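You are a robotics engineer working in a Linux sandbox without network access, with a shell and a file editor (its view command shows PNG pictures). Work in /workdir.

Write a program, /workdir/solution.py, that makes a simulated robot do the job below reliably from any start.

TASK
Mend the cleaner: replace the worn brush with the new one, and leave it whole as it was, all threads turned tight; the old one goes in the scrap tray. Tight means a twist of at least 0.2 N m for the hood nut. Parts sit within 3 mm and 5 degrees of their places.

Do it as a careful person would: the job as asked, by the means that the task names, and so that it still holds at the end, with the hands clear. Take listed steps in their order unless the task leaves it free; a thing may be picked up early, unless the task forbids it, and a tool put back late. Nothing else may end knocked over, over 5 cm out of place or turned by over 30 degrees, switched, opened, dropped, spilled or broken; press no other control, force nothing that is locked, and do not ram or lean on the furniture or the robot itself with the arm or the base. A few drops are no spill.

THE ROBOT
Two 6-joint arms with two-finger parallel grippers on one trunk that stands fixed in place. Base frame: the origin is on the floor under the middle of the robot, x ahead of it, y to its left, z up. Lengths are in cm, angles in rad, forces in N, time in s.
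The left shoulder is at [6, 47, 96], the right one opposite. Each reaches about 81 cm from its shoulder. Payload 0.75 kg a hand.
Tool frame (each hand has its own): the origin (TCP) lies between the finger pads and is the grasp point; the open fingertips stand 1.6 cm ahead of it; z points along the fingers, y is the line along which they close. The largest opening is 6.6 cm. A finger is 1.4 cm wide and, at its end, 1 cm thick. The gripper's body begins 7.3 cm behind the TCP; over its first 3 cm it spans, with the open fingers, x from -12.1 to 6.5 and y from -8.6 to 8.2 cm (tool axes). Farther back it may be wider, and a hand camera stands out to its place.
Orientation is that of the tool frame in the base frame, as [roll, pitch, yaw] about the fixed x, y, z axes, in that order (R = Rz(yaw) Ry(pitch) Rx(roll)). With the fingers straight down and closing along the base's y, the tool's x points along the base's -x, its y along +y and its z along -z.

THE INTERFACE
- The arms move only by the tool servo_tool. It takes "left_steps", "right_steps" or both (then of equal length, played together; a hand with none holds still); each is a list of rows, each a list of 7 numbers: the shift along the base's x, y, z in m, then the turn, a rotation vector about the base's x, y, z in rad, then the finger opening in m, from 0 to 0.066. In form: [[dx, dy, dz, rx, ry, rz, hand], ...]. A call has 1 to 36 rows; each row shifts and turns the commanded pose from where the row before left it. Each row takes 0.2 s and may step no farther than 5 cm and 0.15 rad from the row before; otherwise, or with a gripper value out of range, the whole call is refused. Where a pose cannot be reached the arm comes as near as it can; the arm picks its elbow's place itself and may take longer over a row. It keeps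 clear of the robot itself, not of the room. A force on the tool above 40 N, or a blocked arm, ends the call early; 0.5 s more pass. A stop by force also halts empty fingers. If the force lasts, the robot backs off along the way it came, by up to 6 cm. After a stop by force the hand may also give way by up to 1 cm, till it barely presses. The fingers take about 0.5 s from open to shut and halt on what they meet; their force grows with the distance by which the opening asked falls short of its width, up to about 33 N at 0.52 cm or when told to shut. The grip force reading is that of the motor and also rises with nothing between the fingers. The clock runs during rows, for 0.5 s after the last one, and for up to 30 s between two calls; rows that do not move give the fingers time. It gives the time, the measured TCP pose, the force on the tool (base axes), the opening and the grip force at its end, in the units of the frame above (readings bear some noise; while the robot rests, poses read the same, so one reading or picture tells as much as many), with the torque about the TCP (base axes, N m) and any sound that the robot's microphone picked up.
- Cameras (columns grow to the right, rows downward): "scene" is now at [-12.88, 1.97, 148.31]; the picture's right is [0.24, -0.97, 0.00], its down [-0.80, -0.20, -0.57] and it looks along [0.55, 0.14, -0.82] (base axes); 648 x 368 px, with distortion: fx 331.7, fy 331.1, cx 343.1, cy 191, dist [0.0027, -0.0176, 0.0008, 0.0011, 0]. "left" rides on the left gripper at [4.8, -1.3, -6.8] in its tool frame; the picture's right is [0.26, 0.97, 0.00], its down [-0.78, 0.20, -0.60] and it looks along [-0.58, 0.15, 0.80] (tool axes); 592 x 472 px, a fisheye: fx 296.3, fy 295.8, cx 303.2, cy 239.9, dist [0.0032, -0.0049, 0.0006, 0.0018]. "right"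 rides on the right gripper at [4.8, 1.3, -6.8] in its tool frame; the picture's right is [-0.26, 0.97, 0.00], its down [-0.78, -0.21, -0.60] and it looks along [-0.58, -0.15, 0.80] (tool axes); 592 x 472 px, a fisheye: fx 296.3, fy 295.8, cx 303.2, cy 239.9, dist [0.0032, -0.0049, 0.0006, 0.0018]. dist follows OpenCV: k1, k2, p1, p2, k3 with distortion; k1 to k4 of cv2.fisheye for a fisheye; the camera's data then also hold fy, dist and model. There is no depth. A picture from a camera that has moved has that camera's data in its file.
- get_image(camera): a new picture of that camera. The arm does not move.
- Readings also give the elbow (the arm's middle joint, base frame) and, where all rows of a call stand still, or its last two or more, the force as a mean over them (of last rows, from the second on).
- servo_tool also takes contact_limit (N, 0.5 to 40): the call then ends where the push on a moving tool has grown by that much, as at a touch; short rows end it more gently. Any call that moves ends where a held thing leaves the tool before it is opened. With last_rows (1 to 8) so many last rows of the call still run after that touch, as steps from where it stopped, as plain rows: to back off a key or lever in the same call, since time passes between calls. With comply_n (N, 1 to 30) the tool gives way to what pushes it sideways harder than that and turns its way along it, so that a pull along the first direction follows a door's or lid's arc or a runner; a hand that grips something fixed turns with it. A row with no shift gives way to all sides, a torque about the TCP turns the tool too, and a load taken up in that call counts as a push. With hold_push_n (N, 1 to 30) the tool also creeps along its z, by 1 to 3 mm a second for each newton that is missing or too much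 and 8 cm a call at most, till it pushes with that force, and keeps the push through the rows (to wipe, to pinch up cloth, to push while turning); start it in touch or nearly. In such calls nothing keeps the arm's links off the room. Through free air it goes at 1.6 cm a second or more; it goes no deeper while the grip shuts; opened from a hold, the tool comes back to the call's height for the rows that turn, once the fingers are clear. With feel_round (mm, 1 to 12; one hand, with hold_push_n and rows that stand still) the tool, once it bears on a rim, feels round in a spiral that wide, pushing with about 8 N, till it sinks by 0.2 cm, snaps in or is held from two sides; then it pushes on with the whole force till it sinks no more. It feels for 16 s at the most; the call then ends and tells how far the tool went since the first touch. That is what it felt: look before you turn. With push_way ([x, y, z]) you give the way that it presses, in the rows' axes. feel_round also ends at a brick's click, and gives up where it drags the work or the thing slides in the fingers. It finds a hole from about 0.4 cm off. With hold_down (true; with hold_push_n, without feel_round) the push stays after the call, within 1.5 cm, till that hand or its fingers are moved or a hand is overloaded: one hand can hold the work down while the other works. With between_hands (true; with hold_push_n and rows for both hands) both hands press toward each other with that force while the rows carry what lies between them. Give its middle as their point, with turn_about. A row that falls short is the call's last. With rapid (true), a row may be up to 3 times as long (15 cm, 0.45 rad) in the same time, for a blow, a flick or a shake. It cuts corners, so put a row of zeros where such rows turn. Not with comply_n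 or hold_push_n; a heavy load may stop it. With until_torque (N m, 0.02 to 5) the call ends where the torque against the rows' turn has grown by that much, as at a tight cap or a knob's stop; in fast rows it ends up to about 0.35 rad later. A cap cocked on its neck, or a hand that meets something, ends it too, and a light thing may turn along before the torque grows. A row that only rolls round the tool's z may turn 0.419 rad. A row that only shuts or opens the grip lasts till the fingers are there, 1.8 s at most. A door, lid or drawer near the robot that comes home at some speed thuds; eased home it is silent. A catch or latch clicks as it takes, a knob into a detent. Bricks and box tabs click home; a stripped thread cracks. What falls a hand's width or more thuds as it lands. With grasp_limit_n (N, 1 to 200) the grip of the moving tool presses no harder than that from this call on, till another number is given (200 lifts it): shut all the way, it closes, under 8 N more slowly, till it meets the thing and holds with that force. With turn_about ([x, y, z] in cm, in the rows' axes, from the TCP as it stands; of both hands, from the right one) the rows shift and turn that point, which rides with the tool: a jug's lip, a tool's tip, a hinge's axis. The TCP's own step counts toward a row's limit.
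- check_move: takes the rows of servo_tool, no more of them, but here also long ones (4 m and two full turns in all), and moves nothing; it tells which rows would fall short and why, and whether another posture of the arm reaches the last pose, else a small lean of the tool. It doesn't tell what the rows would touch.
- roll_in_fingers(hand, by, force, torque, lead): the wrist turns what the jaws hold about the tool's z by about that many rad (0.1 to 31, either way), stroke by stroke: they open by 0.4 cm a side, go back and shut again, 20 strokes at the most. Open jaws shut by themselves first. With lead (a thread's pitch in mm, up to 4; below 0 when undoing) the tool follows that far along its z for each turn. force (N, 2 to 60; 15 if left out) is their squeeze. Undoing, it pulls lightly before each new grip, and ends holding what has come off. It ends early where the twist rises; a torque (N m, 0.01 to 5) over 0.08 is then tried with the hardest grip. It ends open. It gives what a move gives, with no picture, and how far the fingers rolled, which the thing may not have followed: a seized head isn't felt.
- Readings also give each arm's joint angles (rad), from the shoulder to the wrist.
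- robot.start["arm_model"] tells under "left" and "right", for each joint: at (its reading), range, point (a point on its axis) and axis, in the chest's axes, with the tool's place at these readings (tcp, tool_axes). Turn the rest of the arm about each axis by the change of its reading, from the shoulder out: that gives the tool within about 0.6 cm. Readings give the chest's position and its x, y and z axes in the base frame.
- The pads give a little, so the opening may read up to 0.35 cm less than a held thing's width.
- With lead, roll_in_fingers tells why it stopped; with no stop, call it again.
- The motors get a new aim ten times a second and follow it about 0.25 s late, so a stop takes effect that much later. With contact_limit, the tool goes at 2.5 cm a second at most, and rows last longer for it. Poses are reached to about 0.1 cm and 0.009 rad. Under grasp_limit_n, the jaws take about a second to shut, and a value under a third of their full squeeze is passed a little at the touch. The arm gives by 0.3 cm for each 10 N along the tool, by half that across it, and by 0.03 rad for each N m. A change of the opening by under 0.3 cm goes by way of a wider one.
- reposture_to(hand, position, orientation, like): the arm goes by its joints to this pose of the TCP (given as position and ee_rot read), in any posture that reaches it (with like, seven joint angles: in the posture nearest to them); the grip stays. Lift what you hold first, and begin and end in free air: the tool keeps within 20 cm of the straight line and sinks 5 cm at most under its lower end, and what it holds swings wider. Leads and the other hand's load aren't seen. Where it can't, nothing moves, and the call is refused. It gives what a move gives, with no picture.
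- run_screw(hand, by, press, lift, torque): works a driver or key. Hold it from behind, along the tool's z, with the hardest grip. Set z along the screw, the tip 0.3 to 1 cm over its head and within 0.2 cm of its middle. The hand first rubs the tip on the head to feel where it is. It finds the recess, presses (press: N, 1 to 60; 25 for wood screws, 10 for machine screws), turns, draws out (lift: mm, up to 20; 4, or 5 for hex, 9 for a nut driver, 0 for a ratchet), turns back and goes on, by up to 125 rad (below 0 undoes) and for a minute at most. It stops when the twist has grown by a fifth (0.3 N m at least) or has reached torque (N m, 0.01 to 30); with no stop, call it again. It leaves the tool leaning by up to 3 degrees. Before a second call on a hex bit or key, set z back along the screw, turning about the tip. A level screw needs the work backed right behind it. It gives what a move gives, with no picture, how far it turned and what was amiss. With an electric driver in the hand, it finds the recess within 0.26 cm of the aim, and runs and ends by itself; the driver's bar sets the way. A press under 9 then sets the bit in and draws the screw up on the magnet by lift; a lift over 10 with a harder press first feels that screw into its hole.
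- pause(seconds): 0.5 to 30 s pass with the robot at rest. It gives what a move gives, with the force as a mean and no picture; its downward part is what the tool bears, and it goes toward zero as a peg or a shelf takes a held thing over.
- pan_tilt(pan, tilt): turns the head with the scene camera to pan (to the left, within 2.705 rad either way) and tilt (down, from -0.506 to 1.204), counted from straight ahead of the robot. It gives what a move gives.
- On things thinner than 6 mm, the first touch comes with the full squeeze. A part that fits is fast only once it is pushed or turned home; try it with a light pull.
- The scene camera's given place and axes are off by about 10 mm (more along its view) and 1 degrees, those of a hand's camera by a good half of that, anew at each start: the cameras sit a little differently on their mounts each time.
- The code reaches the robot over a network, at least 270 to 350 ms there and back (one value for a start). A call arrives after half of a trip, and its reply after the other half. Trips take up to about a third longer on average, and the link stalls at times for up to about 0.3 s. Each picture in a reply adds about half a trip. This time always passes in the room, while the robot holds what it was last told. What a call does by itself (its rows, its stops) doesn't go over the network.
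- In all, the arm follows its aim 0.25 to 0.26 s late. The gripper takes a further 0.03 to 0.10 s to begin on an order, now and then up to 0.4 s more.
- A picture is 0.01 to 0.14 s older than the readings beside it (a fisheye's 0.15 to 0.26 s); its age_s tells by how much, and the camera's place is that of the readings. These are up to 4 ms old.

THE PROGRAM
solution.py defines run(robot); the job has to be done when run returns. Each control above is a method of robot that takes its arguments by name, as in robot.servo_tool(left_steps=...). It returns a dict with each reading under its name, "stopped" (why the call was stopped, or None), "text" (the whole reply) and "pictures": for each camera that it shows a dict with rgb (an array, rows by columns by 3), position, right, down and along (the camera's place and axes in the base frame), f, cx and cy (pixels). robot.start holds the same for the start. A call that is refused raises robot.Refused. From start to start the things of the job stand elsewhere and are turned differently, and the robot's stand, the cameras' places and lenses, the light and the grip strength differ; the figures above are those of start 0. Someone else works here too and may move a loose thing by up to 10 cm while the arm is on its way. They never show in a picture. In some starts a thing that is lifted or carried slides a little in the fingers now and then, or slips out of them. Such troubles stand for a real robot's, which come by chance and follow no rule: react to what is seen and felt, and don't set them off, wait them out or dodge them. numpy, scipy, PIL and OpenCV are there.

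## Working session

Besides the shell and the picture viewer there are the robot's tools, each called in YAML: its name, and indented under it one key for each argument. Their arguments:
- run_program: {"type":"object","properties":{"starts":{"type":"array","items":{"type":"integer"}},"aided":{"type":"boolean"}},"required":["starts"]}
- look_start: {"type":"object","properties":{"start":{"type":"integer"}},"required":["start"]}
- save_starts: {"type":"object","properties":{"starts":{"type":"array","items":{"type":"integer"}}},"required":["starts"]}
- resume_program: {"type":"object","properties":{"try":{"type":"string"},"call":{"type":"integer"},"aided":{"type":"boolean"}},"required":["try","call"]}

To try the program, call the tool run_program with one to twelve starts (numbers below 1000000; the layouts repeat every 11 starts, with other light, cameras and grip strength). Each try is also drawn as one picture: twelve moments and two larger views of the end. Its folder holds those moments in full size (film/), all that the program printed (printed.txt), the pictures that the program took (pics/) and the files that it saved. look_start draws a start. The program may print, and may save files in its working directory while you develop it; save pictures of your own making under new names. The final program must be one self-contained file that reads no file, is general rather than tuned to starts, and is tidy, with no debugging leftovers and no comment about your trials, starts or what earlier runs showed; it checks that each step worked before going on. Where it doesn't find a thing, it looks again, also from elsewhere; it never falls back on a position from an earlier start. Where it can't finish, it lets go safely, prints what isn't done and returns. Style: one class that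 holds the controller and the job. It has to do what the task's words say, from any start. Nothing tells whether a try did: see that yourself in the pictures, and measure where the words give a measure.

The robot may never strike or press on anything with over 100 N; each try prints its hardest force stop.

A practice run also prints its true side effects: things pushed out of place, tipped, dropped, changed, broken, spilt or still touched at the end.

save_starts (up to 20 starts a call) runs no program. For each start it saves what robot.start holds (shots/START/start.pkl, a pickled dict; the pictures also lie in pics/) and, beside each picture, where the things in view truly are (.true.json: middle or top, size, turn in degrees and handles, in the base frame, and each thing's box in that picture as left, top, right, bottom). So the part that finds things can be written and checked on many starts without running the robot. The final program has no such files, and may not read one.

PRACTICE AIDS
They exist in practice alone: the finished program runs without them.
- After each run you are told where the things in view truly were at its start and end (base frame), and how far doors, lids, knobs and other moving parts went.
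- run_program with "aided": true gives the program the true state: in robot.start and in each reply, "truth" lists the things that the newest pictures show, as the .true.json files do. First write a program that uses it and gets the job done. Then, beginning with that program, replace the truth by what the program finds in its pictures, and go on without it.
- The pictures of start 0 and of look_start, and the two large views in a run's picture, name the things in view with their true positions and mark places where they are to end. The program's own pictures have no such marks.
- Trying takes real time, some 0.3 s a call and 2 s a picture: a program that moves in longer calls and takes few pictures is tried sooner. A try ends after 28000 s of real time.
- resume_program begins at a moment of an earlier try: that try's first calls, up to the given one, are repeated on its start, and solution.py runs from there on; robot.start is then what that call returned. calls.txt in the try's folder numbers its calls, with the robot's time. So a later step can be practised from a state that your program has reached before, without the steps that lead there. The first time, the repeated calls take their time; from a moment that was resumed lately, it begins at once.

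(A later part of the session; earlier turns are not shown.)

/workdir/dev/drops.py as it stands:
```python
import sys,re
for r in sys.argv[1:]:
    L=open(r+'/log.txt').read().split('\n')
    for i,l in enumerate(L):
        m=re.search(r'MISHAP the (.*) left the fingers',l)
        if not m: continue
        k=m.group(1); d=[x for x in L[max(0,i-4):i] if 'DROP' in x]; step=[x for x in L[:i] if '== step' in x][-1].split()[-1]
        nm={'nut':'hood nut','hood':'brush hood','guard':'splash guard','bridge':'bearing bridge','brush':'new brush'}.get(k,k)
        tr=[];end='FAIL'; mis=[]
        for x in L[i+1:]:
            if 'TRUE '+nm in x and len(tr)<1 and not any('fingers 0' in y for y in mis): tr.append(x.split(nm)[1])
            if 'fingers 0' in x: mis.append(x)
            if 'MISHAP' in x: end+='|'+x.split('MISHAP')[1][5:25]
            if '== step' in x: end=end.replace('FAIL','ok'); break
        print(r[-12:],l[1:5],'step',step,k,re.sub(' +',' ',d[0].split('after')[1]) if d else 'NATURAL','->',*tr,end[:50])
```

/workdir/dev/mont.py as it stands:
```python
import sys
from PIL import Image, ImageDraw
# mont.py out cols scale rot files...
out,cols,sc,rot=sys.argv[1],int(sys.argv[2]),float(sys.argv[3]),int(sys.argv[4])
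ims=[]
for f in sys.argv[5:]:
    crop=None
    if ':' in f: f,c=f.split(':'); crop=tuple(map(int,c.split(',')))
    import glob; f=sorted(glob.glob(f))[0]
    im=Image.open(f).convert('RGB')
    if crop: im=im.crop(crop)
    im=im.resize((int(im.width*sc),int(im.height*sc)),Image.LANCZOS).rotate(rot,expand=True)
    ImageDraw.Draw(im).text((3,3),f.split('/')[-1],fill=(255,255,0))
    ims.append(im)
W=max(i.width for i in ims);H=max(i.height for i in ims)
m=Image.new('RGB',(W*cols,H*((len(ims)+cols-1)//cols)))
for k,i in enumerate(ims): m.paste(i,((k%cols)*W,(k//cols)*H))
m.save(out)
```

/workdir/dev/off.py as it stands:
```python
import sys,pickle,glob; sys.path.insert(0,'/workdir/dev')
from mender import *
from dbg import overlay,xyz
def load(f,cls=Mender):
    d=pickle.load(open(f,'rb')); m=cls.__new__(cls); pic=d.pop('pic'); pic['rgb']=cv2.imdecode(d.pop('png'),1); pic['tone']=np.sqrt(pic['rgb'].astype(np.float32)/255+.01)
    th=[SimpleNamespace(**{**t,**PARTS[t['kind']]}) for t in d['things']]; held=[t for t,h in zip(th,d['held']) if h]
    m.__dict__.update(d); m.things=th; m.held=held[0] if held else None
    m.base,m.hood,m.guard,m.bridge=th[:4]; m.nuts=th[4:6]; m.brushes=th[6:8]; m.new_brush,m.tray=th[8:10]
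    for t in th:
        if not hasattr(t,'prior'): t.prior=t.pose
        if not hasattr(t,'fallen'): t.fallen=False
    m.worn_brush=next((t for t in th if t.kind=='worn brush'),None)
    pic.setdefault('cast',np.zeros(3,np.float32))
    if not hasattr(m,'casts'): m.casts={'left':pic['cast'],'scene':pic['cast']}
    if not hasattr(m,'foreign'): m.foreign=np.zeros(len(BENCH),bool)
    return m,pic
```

View /workdir/runs/041_start167/film.png

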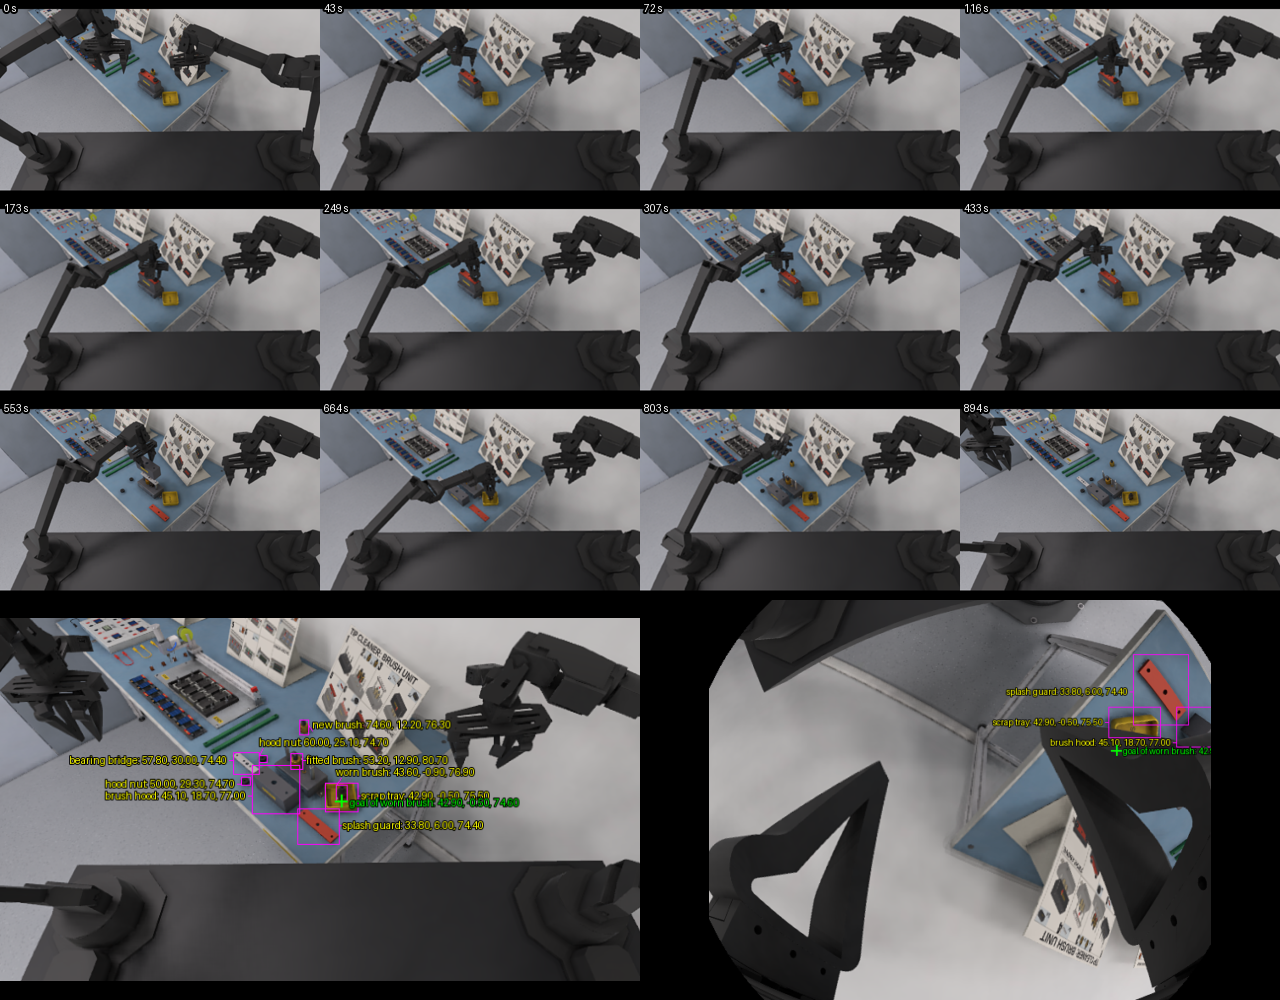

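```bash
cd /workdir; python3 dev/mont.py /tmp/m.jpg 2 0.8 0 runs/041_start168/ov/0246.jpg runs/041_start168/ov/0248.jpg runs/041_start168/ov/0252.jpg runs/041_start168/ov/0254.jpg; V=2 python3 dev/t_spot.py 041_start168:246:6 041_start168:252:6 2>&1 | grep -v "search" | cut -c1-150 | head -50
```

```text
[ WARN:0@8.790] global loadsave.cpp:1063 imwrite_ Unsupported depth image for selected encoder is fallbacked to CV_8U.
   try bench [-2.    7.6   0.   -0.24  0.  ] -> [-1.96  7.79  0.02 -0.24  0.02] m=0.47
   try bench [ 2.8   8.    0.   -0.24  0.  ] -> [ 2.69  7.95  0.02 -0.25  0.06] m=0.60
   try astray [-1.73  0.    4.4   0.    0.  ] -> [-2.07 -0.2   4.39 -0.13  4.49] m=0.10
   try astray [-2.15  7.6   0.   -0.24  0.  ] -> [-2.23  7.62  0.6  -0.21  1.47] m=0.57
   try astray [-4.81  5.69  1.35 28.4  90.  ] -> [-4.85  5.66  1.42 30.03 85.79] m=0.39
   try astray [ -1.52   6.58   1.35 136.78  90.  ] -> [ -1.28   6.81   1.26 141.17  89.59] m=0.59
   try astray [  -1.21    8.61    1.35 -137.27   90.  ] -> [  -1.24    8.67    1.51 -135.42   87.44] m=0.37
   try astray [-3.4   5.82  1.35 93.81 90.  ] -> [-3.34  5.89  1.25 95.77 84.43] m=0.35
   try astray [ 2.8   8.15  0.   -0.24  0.  ] -> [ 2.47  7.87  0.25 -0.3   2.82] m=0.68
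   try astray [ 1.79  7.29  1.35 28.4  90.  ] -> [ 1.64  7.36  1.34 32.57 89.08] m=0.61
   try astray [  2.5   10.28   1.35 -86.19  90.  ] -> [  2.46  10.13   1.42 -84.27  89.28] m=0.31
   try astray [   4.71    9.01    1.35 -151.6    90.  ] -> [   4.51    9.19    1.58 -145.56   87.16] m=0.47
   try astray [ 2.6   6.82  1.35 93.81 90.  ] -> [ 2.44  6.66  1.62 93.4  88.87] m=0.39
   try astray [  2.76  10.53   1.35 -94.3   90.  ] -> [  2.74  10.58   1.46 -94.71  86.74] m=0.34
   try astray [ 0.  -1.2  4.4  0.   0. ] -> [ 0.1  -1.14  4.25 -0.03  1.12] m=0.56
   try astray [ 2.1 -3.3  4.4  0.   0. ] -> [ 1.91 -2.98  4.58  0.04  3.1 ] m=0.28
   try astray [ 6.6  -0.45  4.4   0.    0.  ] -> [ 6.6  -0.67  4.37  0.03  1.64] m=0.34
   try astray [ 1.3  -4.25  5.76 57.3  90.  ] -> [ 1.45 -4.26  5.93 59.83 88.88] m=0.45
   try astray [ -0.7    0.11   5.76 -28.65  90.  ] -> [ -0.58   0.05   5.72 -28.16  87.98] m=0.33
   try astray [-0.8  -2.15  5.76 57.3  90.  ] -> [-0.96 -1.99  5.76 51.16 88.98] m=0.31
   try astray [  1.74  -1.27   5.76 165.68  90.  ] -> [  1.8   -1.57   5.83 161.24  86.28] m=0.35
   try astray [   1.99    1.01    5.76 -137.03   90.  ] -> [   2.34    0.87    5.69 -138.93   87.39] m=0.46
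   try astray [  3.88  -0.9    5.76 180.    90.  ] -> [  3.85  -1.22   5.78 174.2   89.81] m=0.37
041_start168 246 worn brush True astray [ 2.47  7.87  0.25 -0.3   2.82] m=0.68 cleaner m=0.92 7.4s
  grip (array([ 3.46,  8.4 ,  5.14, 29.92, 31.45]), 'room 0.20') 3.5s
   try bench [ 2.8  8.   0.  -0.5  0. ] -> [ 2.78  7.97  0.02 -0.49  0.04] m=0.51
   try bench [-3.33  7.07  0.   -0.5   0.  ] -> [-3.17  7.05  0.   -0.51  0.01] m=0.29
   try astray [-1.73  0.    4.4   0.    0.  ] -> [-1.92 -0.12  4.23  0.07  3.03] m=0.25
   try astray [ 2.8  8.   0.  -0.5  0. ] -> [ 2.82  7.97  0.1  -0.5   1.14] m=0.55
   try astray [ 2.62  6.89  1.35 71.12 90.  ] -> [ 2.59  6.74  1.52 66.66 83.66] m=0.49
   try astray [  0.76   8.68   1.35 -14.83  90.  ] -> [  0.43   8.78   1.41 -12.81  88.2 ] m=0.44
   try astray [   4.71    9.      1.35 -151.86   90.  ] -> [   4.56    9.24    1.41 -145.19   87.68] m=0.32
   try astray [ 3.19  6.82  1.35 93.55 90.  ] -> [ 3.23  6.84  1.36 97.02 87.51] m=0.38
   try astray [  3.22  11.28   1.35 -94.56  90.  ] -> [  3.07  11.14   1.37 -92.55  87.94] m=0.34
   try astray [-3.03  6.77  0.   -0.5   0.  ] -> [-2.99  6.77  0.17 -0.5   0.85] m=0.32
   try astray [-4.64  6.07  1.35 28.14 90.  ] -> [-4.79  6.14  1.4  28.15 86.25] m=0.41
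   try astray [ -5.32   9.22   1.35 -57.8   90.  ] -> [ -5.33   8.98   1.49 -53.66  84.25] m=0.24
   try astray [ -1.36   6.94   1.35 136.52  90.  ] -> [ -1.27   7.05   1.2  137.27  86.91] m=0.51
   try astray [ -2.84   5.51   1.35 122.2   90.  ] -> [ -2.81   5.41   1.44 122.23  85.39] m=0.35
   try astray [  -0.87    9.51    1.35 -123.21   90.  ] -> [  -0.63    9.66    1.33 -130.32   87.88] m=0.54
   try astray [ 0.3 -0.9  4.4  0.   0. ] -> [ 0.27 -0.86  4.42  0.    0.48] m=0.32
   try astray [ 3.6 -0.6  4.4  0.   0. ] -> [ 3.83 -0.73  4.3   0.08  4.84] m=0.33
   try astray [ 5.4 -2.4  4.4  0.   0. ] -> [ 5.21 -1.81  4.52  0.22  4.2 ] m=0.21
   try astray [ -0.54  -0.23   5.76 -14.32  90.  ] -> [ -0.3    0.26   5.85 -18.63  88.89] m=0.32
   try astray [ 5.89 -3.58  5.76 85.94 90.  ] -> [ 5.84 -3.39  5.63 91.01 88.83] m=0.43
   try astray [ 1.   -3.95  5.76 57.3  90.  ] -> [ 1.02 -3.99  5.78 64.2  89.65] m=0.28
   try astray [  2.19  -0.97   5.76 165.68  90.  ] -> [  2.39  -0.95   5.72 167.74  87.77] m=0.37
   try astray [  6.88  -2.7    5.76 180.    90.  ] -> [   6.73   -2.19    5.79 -173.43   89.42] m=0.17
   try astray [   6.8    -0.55    5.76 -122.7    90.  ] -> [   6.87   -0.45    5.71 -119.88   88.34] m=0.38
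```

View /tmp/m.jpg

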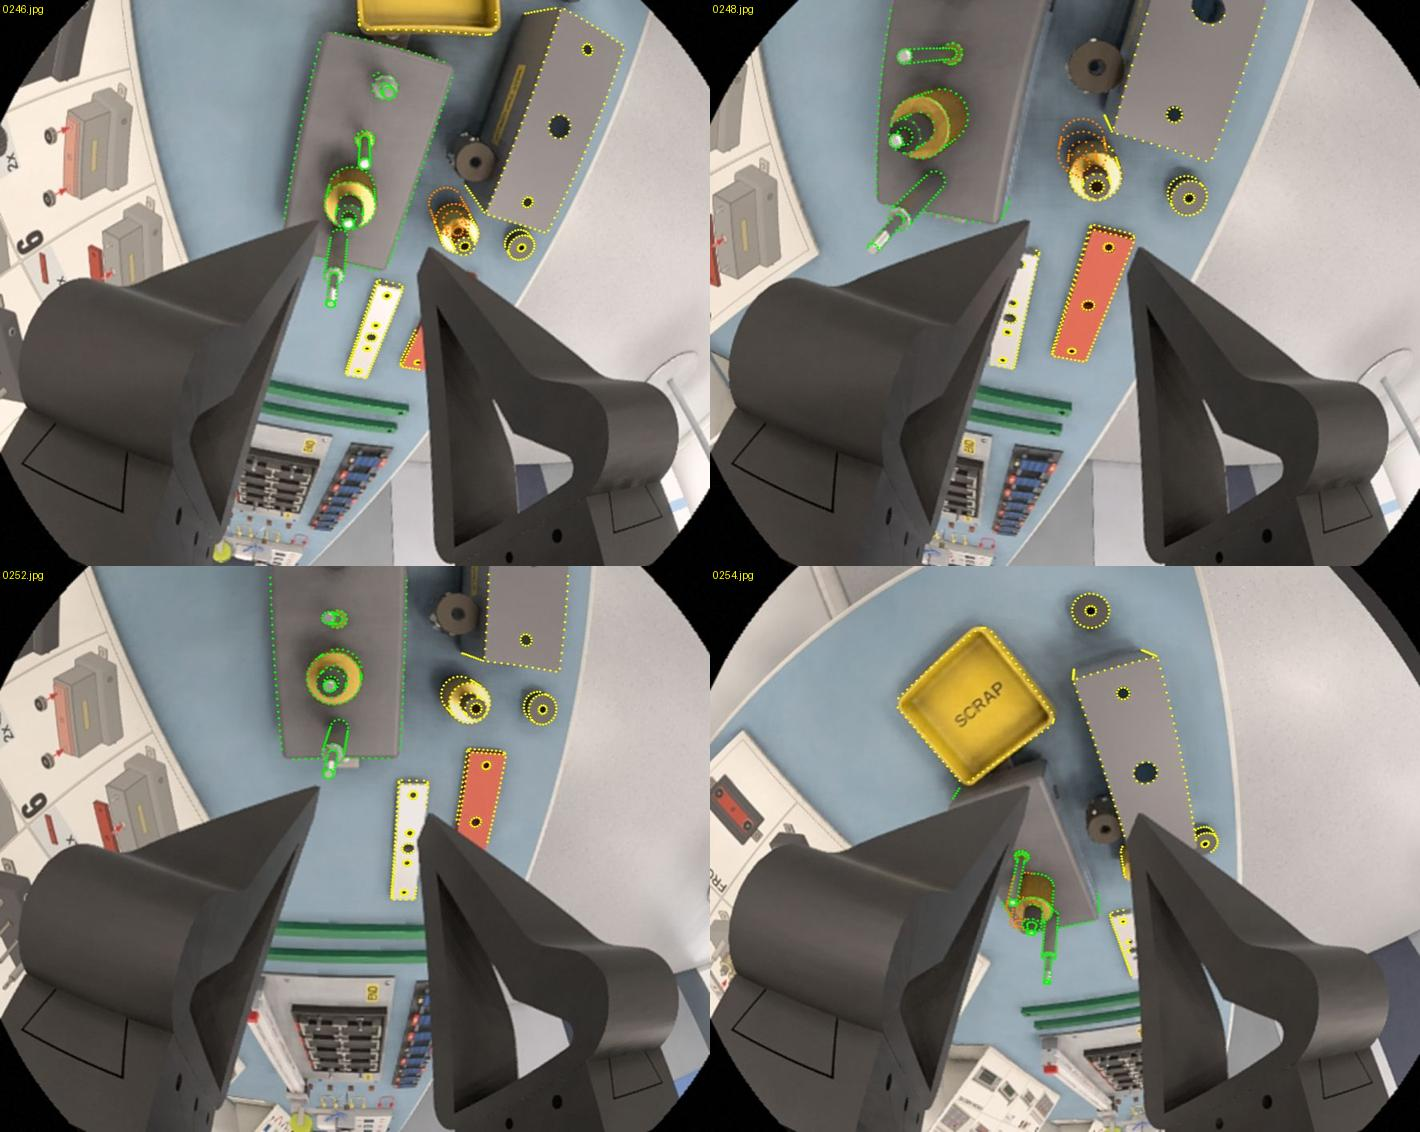

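```bash
cd /workdir/runs; ls -d 0* | cut -c1-3 | uniq -c | tr '\n' ' '; echo; python3 ../dev/drops.py $(ls 0*/log.txt | xargs -n1 dirname) 2>/dev/null | grep NATURAL | cut -c1-170; for r in 165 170; do grep -B6 -A2 '!!.*force' 041_start$r/log.txt | sed 's/dq \[[^]]*\]//; s/  */ /g' | grep -v TRUE | cut -c1-190; done
```

```text
      1 003       1 004       6 005       1 006       3 007       2 008       1 009       1 010       1 011       1 012       1 013       1 014       1 015       1 016       1 017       1 018       2 019       1 020       1 021       1 022       4 023       4 024      12 025      12 026      12 027       4 028      12 029      12 030      12 036      12 037      12 038       1 039      12 040      12 041 
018_start0  130 step 2 nut NATURAL -> FAIL|nut has moved|nut has moved|nut has moved
025_start110  199 step 4 hood NATURAL -> FAIL|hand has no room at |hand has no room at |han
026_start114  265 step 7 worn brush NATURAL ->  [(-1.7, -0.0, 6.7, 0.0, 1)] ok|worn brush left the 
027_start122  221 step 4 hood NATURAL -> FAIL|hood wasn't found|hood wasn't found|hand has 
027_start124  329 step 10 hood NATURAL ->  [(-8.06, 10.89, 3.1, 1.0, 0)] ok
027_start129  183 step 3 guard NATURAL -> ok
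027_start129  251 step 7 worn brush NATURAL -> FAIL|hand has no room at |hand has no room at |han
027_start132  319 step 10 hood NATURAL ->  [(-0.07, 9.83, 3.1, 1.0, 0)] ok
028_start124  190 step 3 guard NATURAL ->  [(8.77, 18.1, 0.4, 0.0, 180)] ok
028_start124  302 step 9 bridge NATURAL -> FAIL|bridge wasn't found|bridge wasn't found|bridg
028_start129  300 step 9 bridge NATURAL ->  [(20.72, 8.41, 0.9, 0.0, 158)] ok
028_start129  368 step 10 hood NATURAL ->  [(-4.1, 8.06, 3.1, 1.0, 1)] ok
029_start110  218 step 5 bridge NATURAL -> ok
029_start110  515 step 13 nut NATURAL -> ok
029_start114  212 step 4 hood NATURAL ->  [(-0.0, -0.0, 7.4, 0.0, 0)] ok
029_start124  219 step 5 bridge NATURAL ->  [(0.07, -0.07, 9.7, 0.0, 0)] ok
029_start124  298 step 9 bridge NATURAL -> ok
029_start124  375 step 11 guard NATURAL ->  [(2.4, 13.01, 0.4, -1.0, 0)] ok|guard has moved
029_start125  245 step 7 worn brush NATURAL -> ok|worn brush left the 
029_start125  262 step 7 worn brush NATURAL ->  [(-11.03, 3.54, 2.3, 0.0, 0)] ok
029_start132  296 step 9 bridge NATURAL ->  [(-16.83, -11.46, 0.4, -3.0, 0)] ok|hand has no room at |hand has no room at |bridg
029_start132  491 step 9 bridge NATURAL ->  [(-16.4, -9.62, 0.4, 17.0, 0)] ok
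030_start139  200 step 3 guard NATURAL -> ok
030_start140  222 step 4 hood NATURAL ->  [(-0.0, -0.14, 7.7, 0.0, 0)] ok
030_start140  281 step 6 brush NATURAL -> FAIL|hand has no room at |hand has no room at |han
030_start141  336 step 6 bridge NATURAL -> FAIL
030_start145  316 step 6 brush NATURAL -> FAIL
030_start147  230 step 5 bridge NATURAL ->  [(-0.07, -0.07, 9.7, 0.0, 0)] ok
030_start148  330 step 6 hood NATURAL ->  [(20.22, -14.71, 21.3, 95.0, 37)] FAIL|ped in row 11 (left |brush wasn't found|brush
030_start159  295 step 6 brush NATURAL -> FAIL|bridge has moved
037_start162  272 step 1 brush NATURAL -> FAIL
040_start152   32 step 0 brush NATURAL ->  [(17.54, 8.34, 2.4, 41.0, 0)] FAIL
041_start165  267 step 8 brush NATURAL ->  [(14.42, 14.14, 2.3, 158.0, 0)] ok
041_start168  242 step 7 worn brush NATURAL -> FAIL|worn brush wasn't fo|worn brush wasn't fo|wor
041_start171  209 step 4 hood NATURAL ->  [(0.0, 9.62, 3.1, 0.0, 0)] ok
[ 406 916.6] look m=0.92 hand [ -5.67 -0.18 14.6 -120.17 0.95] corr [0. 0.01 0. ] 0.0deg held m=0.89 [0.05 0.01 2.12] [-1.48 0.13] at [-5.69 -0.18 12.49 59.83 0.56]
[ 407 920.1] move 3 [ -5.59 -0.01 14.62 -120.31 1.49] err [-0.06 -0.05 -0.16] F [ 5.6 -3.4 -1.9] gap 2.4
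[ 408 920.1] look m=0.89 hand [ -5.63 -0.07 14.48 -120.19 1.18] corr [ 0.02 -0. 0.02] 0.0deg held m=0.94 [0.05 0.01 2.12] [-1.42 0.17] at [-5.64 -0.06 12.36 59.81 0.31]
[ 409 923.5] move 3 [ -5.59 -0.02 14.62 -120.31 1.43] err [-0.05 0.01 -0. ] F [-3.7 3.1 -3.3] gap 2.4
[ 410 923.5] look m=0.89 hand [ -5.62 -0.02 14.63 -120.18 1.23] corr [ 0.01 -0.02 0.01] 0.1deg held m=0.91 [0.05 0.01 2.12] [-1.44 0.15] at [-5.64 -0.02 12.51 59.82 0.25]
[ 411 927.5] push 5 [ -5.59 -0.02 13.17 -120.31 1.45] err [-0. -0.29 0.89] F [-6.8 5.5 3.1] gap 2.4
[ 412 927.5] !! servo_tool stopped in row 10 (left hand): the force on the tool passed its limit at 40 N (the readings are from after the stop); the commanded pose is now the measured one []
[ 412 930.2] roll -2.5 {} ->0.969 [ -5.49 -0.07 13.88 151.46 2.46] twist -0.09 gap 2.4
[ 279 675.7] look m=0.94 hand [ -1.64 0.43 19.62 179.85 5.46] corr [-0.14 -0.06 0.04] 0.2deg held m=0.71 [0.51 0.06 5.12] [-0.83 0.1 ] at [-2.03 0.02 14.51 -0.22 5.42]
[ 280 679.3] move 5 [ -1.32 0.19 15.52 -179.94 3.03] err [ 0.14 -0.14 0.12] F [-2. 1.7 -0.1] gap 1.39
[ 281 679.3] look m=0.88 hand [ -1.19 0.06 15.61 -179.74 3.07] corr [-0.01 0.01 -0.03] 0.1deg held m=0.81 [0.51 0.06 5.12] [-0.78 0.05] at [-1.59 -0.13 10.49 0.22 2.9 ]
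[ 282 682.3] move 3 [ -1.32 0.19 15.52 -179.94 3.02] err [ 0.07 -0.04 -0.22] F [-10.6 8.6 -4.3] gap 1.39
[ 283 682.3] look m=0.81 hand [ -1.27 0.14 15.32 -179.88 2.76] corr [-0.03 -0.01 0.02] 0.0deg held m=0.78 [0.51 0.06 5.11] [-0.73 0.05] at [-1.68 -0.02 10.21 0.09 2.61]
[ 284 685.8] push 5 [ -1.31 0.13 14.12 -179.95 2.34] err [ 0.04 -0.05 0.48] F [ 7.4 -4.7 6.8] gap 1.39
[ 285 685.8] !! servo_tool stopped in row 12 (left hand): the force on the tool passed its limit at 41 N (the readings are from after the stop); the commanded pose is now the measured one []
[ 285 689.0] push 14 [ -1.29 -0.04 9.02 -179.99 0.82] err [ 0.04 -0.05 5.44] F [ 9.5 -8.4 7.5] gap 1.42
[ 285 689.0] MISHAP stopped in row 12 (left hand): the force on the tool passed its limit at 41 N (the readings are from after the stop); the commanded pose is now the measured one
--
[ 289 697.6] fingers 0 (200,) 1.37 31.7 [ -1.29 0.29 19.46 -179.69 5.57]
[ 289 697.6] > align
[ 290 697.6] look m=0.88 hand [ -1.29 0.29 19.47 -179.71 5.58] corr [-0. -0.01 0.01] 0.0deg held m=0.85 [0.55 0.05 4.96] [-1.06 0.1 ] at [-1.72 -0.13 14.51 0.19 5.52]
[ 291 701.0] move 5 [ -1.3 0.18 15.37 -179.94 3.02] err [ 0.01 0.04 -0.26] F [ 7.6 -6.1 0.1] gap 1.37
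[ 292 701.0] look m=0.86 hand [ -1.28 0.2 15.18 -179.92 3.05] corr [ 0. -0.02 0.08] 0.1deg held m=0.84 [0.53 0.06 4.99] [-1.06 0.16] at [-1.68 0.03 10.18 0.04 2.86]
[ 293 704.5] push 5 [ -1.31 0.12 14. -179.96 2.41] err [ 0.01 -0.1 0.59] F [-5.9 6.3 2.5] gap 1.37
[ 294 704.5] !! servo_tool stopped in row 11 (left hand): the force on the tool passed its limit at 40 N (the readings are from after the stop); the commanded pose is now the measured one []
[ 294 707.6] push 14 [ -1.29 -0.04 8.9 -180. 1.12] err [0.04 0.01 5.63] F [ 7.6 -5.7 4.2] gap 1.36
[ 294 707.6] MISHAP stopped in row 11 (left hand): the force on the tool passed its limit at 40 N (the readings are from after the stop); the commanded pose is now the measured one
```

```bash
cd /workdir; ls; ls dev; cat dev/cfg.json; wc -l dev/mender.py dev/body.py dev/geo.py; cat dev/build.sh
```

```text
dev
pics
runs
shots
solution.py
start0
__pycache__
am.pkl
b2.py
b3.py
b4.py
b5.py
ba.py
ba2.py
base.py
bias.py
body.py
body_v1.py
body_v2.py
body_v3.py
body_v4.py
body_v5.py
body_v6.py
build.sh
cfg.json
cl.pkl
ctl.py
dbg.py
dims.py
drops.py
ed.py
ex.py
fc.txt
finger.pkl
fitcleaner.py
fitfinger.py
geo.py
handv.py
kin.py
mender.py
mont.py
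moves.py
off.py
ortho.py
plan.py
raw.py
replay.py
showlog.py
sl
slides.py
t1.py
t2.py
t3.py
t_cal.py
t_col.py
t_col2.py
t_drag.py
t_first.py
t_head.py
t_park.py
t_spot.py
vis.py
x_lie.py
x_moves.py
x_scen.py
x_tight.py
x_tight2.py
{"truth":1}
  1577 dev/mender.py
  1381 dev/body.py
   196 dev/geo.py
  3154 total
#!/bin/bash
cd /workdir && cat dev/geo.py dev/body.py > dev/mender.py && python3 -m pyflakes dev/mender.py 2>/dev/null || python3 -c "import sys; sys.path.insert(0,'/workdir/dev'); import mender"
```

```bash
cd /workdir; cat dev/geo.py
```

```text
"""Mends a tip cleaner: takes it apart, swaps the worn brush for the new one and puts it together again."""
from contextlib import suppress
from itertools import islice, product, tee
from types import SimpleNamespace

import cv2
import numpy as np
from numpy.linalg import inv, norm
from scipy.linalg import block_diag, eigh
from scipy.ndimage import gaussian_filter1d
from scipy.spatial import ConvexHull, KDTree
from scipy.spatial.transform import Rotation

UP = np.array([0.0, 0.0, 1.0])
QUARTER = np.pi / 2


def frame(origin=(0, 0, 0), turn=(0, 0, 0)):
    """A 4 x 4 pose from an origin and a rotation vector."""
    pose = np.eye(4)
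    pose[:3, :3] = cv2.Rodrigues(np.array(turn, float))[0]
    pose[:3, 3] = origin
    return pose


def upright(x=0.0, y=0.0, z=0.0, yaw=0.0):
    return frame((x, y, z), (0, 0, yaw))


def yaw_of(pose):
    return np.arctan2(pose[1, 0], pose[0, 0])


def from_axes(axes, origin):
    return frame(origin, Rotation.from_matrix(np.transpose(axes)).as_rotvec())


def apply(pose, points):
    return np.asarray(points) @ pose[:3, :3].T + pose[:3, 3]


def moved(pose, twist):
    """The pose shifted by twist[:3] and turned about its own origin by twist[3:]."""
    result = frame(turn=twist[3:]) @ pose
    result[:3, 3] = pose[:3, 3] + twist[:3]
    return result


def between(start, end):
    """The twist that moves one pose to another."""
    turn = Rotation.from_matrix(end[:3, :3] @ start[:3, :3].T).as_rotvec()
    return np.r_[end[:3, 3] - start[:3, 3], turn]


def unit(vectors):
    return vectors / (norm(vectors, axis=-1, keepdims=True) + 1e-12)


def project(picture, points):
    """Pixels of points given in the camera's axes."""
    x, y, z = np.moveaxis(points, -1, 0)
    k = picture["dist"]
    radius = np.hypot(x, y) + 1e-9
    if picture["model"] == "fisheye":
        angle = np.arctan2(radius, z)
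        scale = angle * np.polyval([k[3], k[2], k[1], k[0], 1], angle ** 2) / radius
    else:
        z = np.maximum(z, 0.5 * radius)
        scale = np.polyval([k[4], k[1], k[0], 1], (radius / z) ** 2) / z
    return np.stack([x * scale * picture["f"] + picture["cx"], y * scale * picture["fy"] + picture["cy"]], -1)


def sample(image, pixels, outside=0.0):
    pixels = np.asarray(pixels, np.float32)
    if not pixels.size:
        return np.zeros(pixels.shape[:-1] + image.shape[2:])
    return cv2.remap(image, pixels[..., 0], pixels[..., 1], cv2.INTER_LINEAR, borderValue=outside)


def log_colours(picture):
    return np.log(cv2.GaussianBlur(picture["rgb"].astype(np.float32), (0, 0), 0.7) + 8)


def colour_cast(picture):
    """A camera's cast, as logarithms, from a wide view, most of which is grey."""
    logs = log_colours(picture)
    return np.median(logs - logs[..., 1:2], (0, 1))


def in_picture(picture, pixels, margin=6):
    size = np.array(picture["rgb"].shape[1::-1])
    inside = np.all((pixels > margin) & (pixels < size - margin), -1)
    if picture["model"] == "fisheye":
        inside &= norm(pixels - size / 2, axis=-1) < 0.515 * size[0]
    return inside


def solid(corners, edges=np.zeros((0, 13)), side=None):
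    """A convex piece: its corners, faces, edge samples and, if round, its side (radius, bottom, top, x).

    An edge sample is a point, its tangent, the normals of the two faces that meet there and a fillet radius.
    """
    corners = np.array(corners, float)
    faces = np.unique(ConvexHull(corners).equations.round(6), axis=0)
    return {"corners": corners, "faces": faces, "edges": edges, "side": side}


def rim(radius, z, x, facing, count):
    angles = np.arange(count) * 2 * np.pi / count
    out = np.c_[np.cos(angles), np.sin(angles), np.zeros(count)]
    return np.c_[out * radius + [x, 0, z], np.cross(UP, out), np.tile(facing * UP, (count, 1)), out, np.zeros(count)]


def bores(holes, z):
    rims = [rim(radius, z, x, 1, 12) for x, radius in holes]
    for edges in rims:
        edges[:, 9:12] = UP
    return rims


def drum(radius, bottom, top, x=0.0, bore=None):
    count = 28 if radius > 1 else 12
    rims = [rim(radius, top, x, 1, count), rim(radius, bottom, x, -1, count)]
    edges = np.vstack(rims + bores([(x, bore)] if bore else [], top))
    return solid(np.vstack(rims)[:, :3], edges, (radius, bottom, top, x))


def block(length, width, bottom, top, fillet=0.0, holes=()):
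    half = np.array([length, width, top - bottom]) / 2
    middle = UP * (top + bottom) / 2
    edges = bores(holes, top)
    for along, (first, second) in enumerate([(1, 2), (2, 0), (0, 1)]):
        count = max(2, int(round(half[along])) * 4)
        tangent = np.eye(3)[along]
        steps = np.linspace(-1, 1, count)[:, None] * tangent * (half[along] - fillet - 0.25)
        for a in (-np.eye(3)[first], np.eye(3)[first]):
            for b in (-np.eye(3)[second], np.eye(3)[second]):
                points = middle + (a + b) * (half - fillet) + steps
                edges.append(np.c_[points, np.tile([*tangent, *a, *b, fillet], (count, 1))])
    signs = np.array([[a, b, c] for a in (-1, 1) for b in (-1, 1) for c in (-1, 1)])
    return solid(middle + signs * half, np.vstack(edges))


def outline(piece, eye):
    """A piece's edges as seen from eye: points, tangents, outward directions, and which are seen, which bound it."""
    edges = piece["edges"]
    points, tangents, first, second, fillet = edges[:, :3], edges[:, 3:6], edges[:, 6:9], edges[:, 9:12], edges[:, 12:]
    rays = unit(eye - points)
    facing = np.c_[np.sum(first * rays, 1), np.sum(second * rays, 1)]
    outward = unit(np.cross(tangents, rays))
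    outward *= np.where(np.sum(outward * (first + second), 1) < 0, -1, 1)[:, None]
    bounding = (facing.max(1) > 0.03) & (facing.min(1) < 0.03)
    seen = bounding | ((facing.min(1) > 0.03) & (fillet[:, 0] == 0))
    points = points + fillet * outward
    if piece["side"]:
        radius, bottom, top, x = piece["side"]
        distance = np.hypot(eye[0] - x, eye[1])
        heights = np.linspace(bottom, top, 4 + 2 * int(top - bottom))[1:-1]
        angles = np.arctan2(eye[1], eye[0] - x) + np.repeat([-1, 1], len(heights)) * np.arccos(min(1, radius / distance))
        out = np.c_[np.cos(angles), np.sin(angles), 0 * angles]
        clear = np.full(len(out), distance > 1.5 * radius + 1)
        points = np.vstack([points, out * radius + [x, 0, 0] + np.tile(heights, 2)[:, None] * UP])
        tangents, outward = np.vstack([tangents, 0 * out + UP]), np.vstack([outward, out])
        seen, bounding = np.r_[seen, clear], np.r_[bounding, clear]
    return points, tangents, outward, seen, bounding


def screened(piece, eye, points, margin):
    """Which points the piece, grown by margin, hides from eye."""
    faces = piece["faces"]
    start = faces[:, :3] @ eye + faces[:, 3] - margin
    slope = (points - eye) @ faces[:, :3].T
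    crossing = -start / np.where(slope == 0, 1e-12, slope)
    enter = np.where(slope < 0, crossing, -np.inf).max(-1)
    leave = np.where(slope >= 0, crossing, np.inf).min(-1)
    return (enter < leave) & (enter < 1) & (leave > 0)


def match_edges(picture, points, tangents, outward, reach, dark_inside=False):
    """Looks across each edge (camera axes) for a step in colour: its offset in pixels, its weight, pixels per cm."""
    pixels = project(picture, points)
    along = unit(project(picture, points + 0.01 * tangents) - pixels)
    across = along[:, ::-1] * [-1, 1]
    scale = np.sum((project(picture, points + 0.01 * outward) - pixels) * across, 1) / 0.01
    across *= np.sign(scale)[:, None]
    offsets = np.arange(-reach - 2, reach + 2.1, 0.5)
    line = pixels[:, None] + offsets[:, None] * across[:, None]
    profile = sum(sample(picture["tone"], line + shift * along[:, None]) for shift in (-1, 0, 1)) / 3
    slope = 2 * gaussian_filter1d(profile, 1.2, axis=1, order=1)[:, 3:-3]
    strength = np.maximum(slope.sum(2), 0) / 3 ** 0.5 if dark_inside else norm(slope, axis=2)
    before, here, after, offsets = strength[:, :-2], strength[:, 1:-1], strength[:, 2:], offsets[4:-4]
    peaks = (here > before) & (here >= after) & (here > 0.012)
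    best = np.arange(len(points)), np.argmax(peaks * np.sqrt(here) * np.exp(-1.4 * (offsets / reach) ** 2), 1)
    before, here, after = before[best], here[best], after[best]
    offset = offsets[best[1]] + 0.25 * (before - after) / np.minimum(before - 2 * here + after, -1e-9)
    return np.where(peaks[best], offset, 0), peaks[best] * np.minimum(here / 0.06, 1), np.abs(scale)
```

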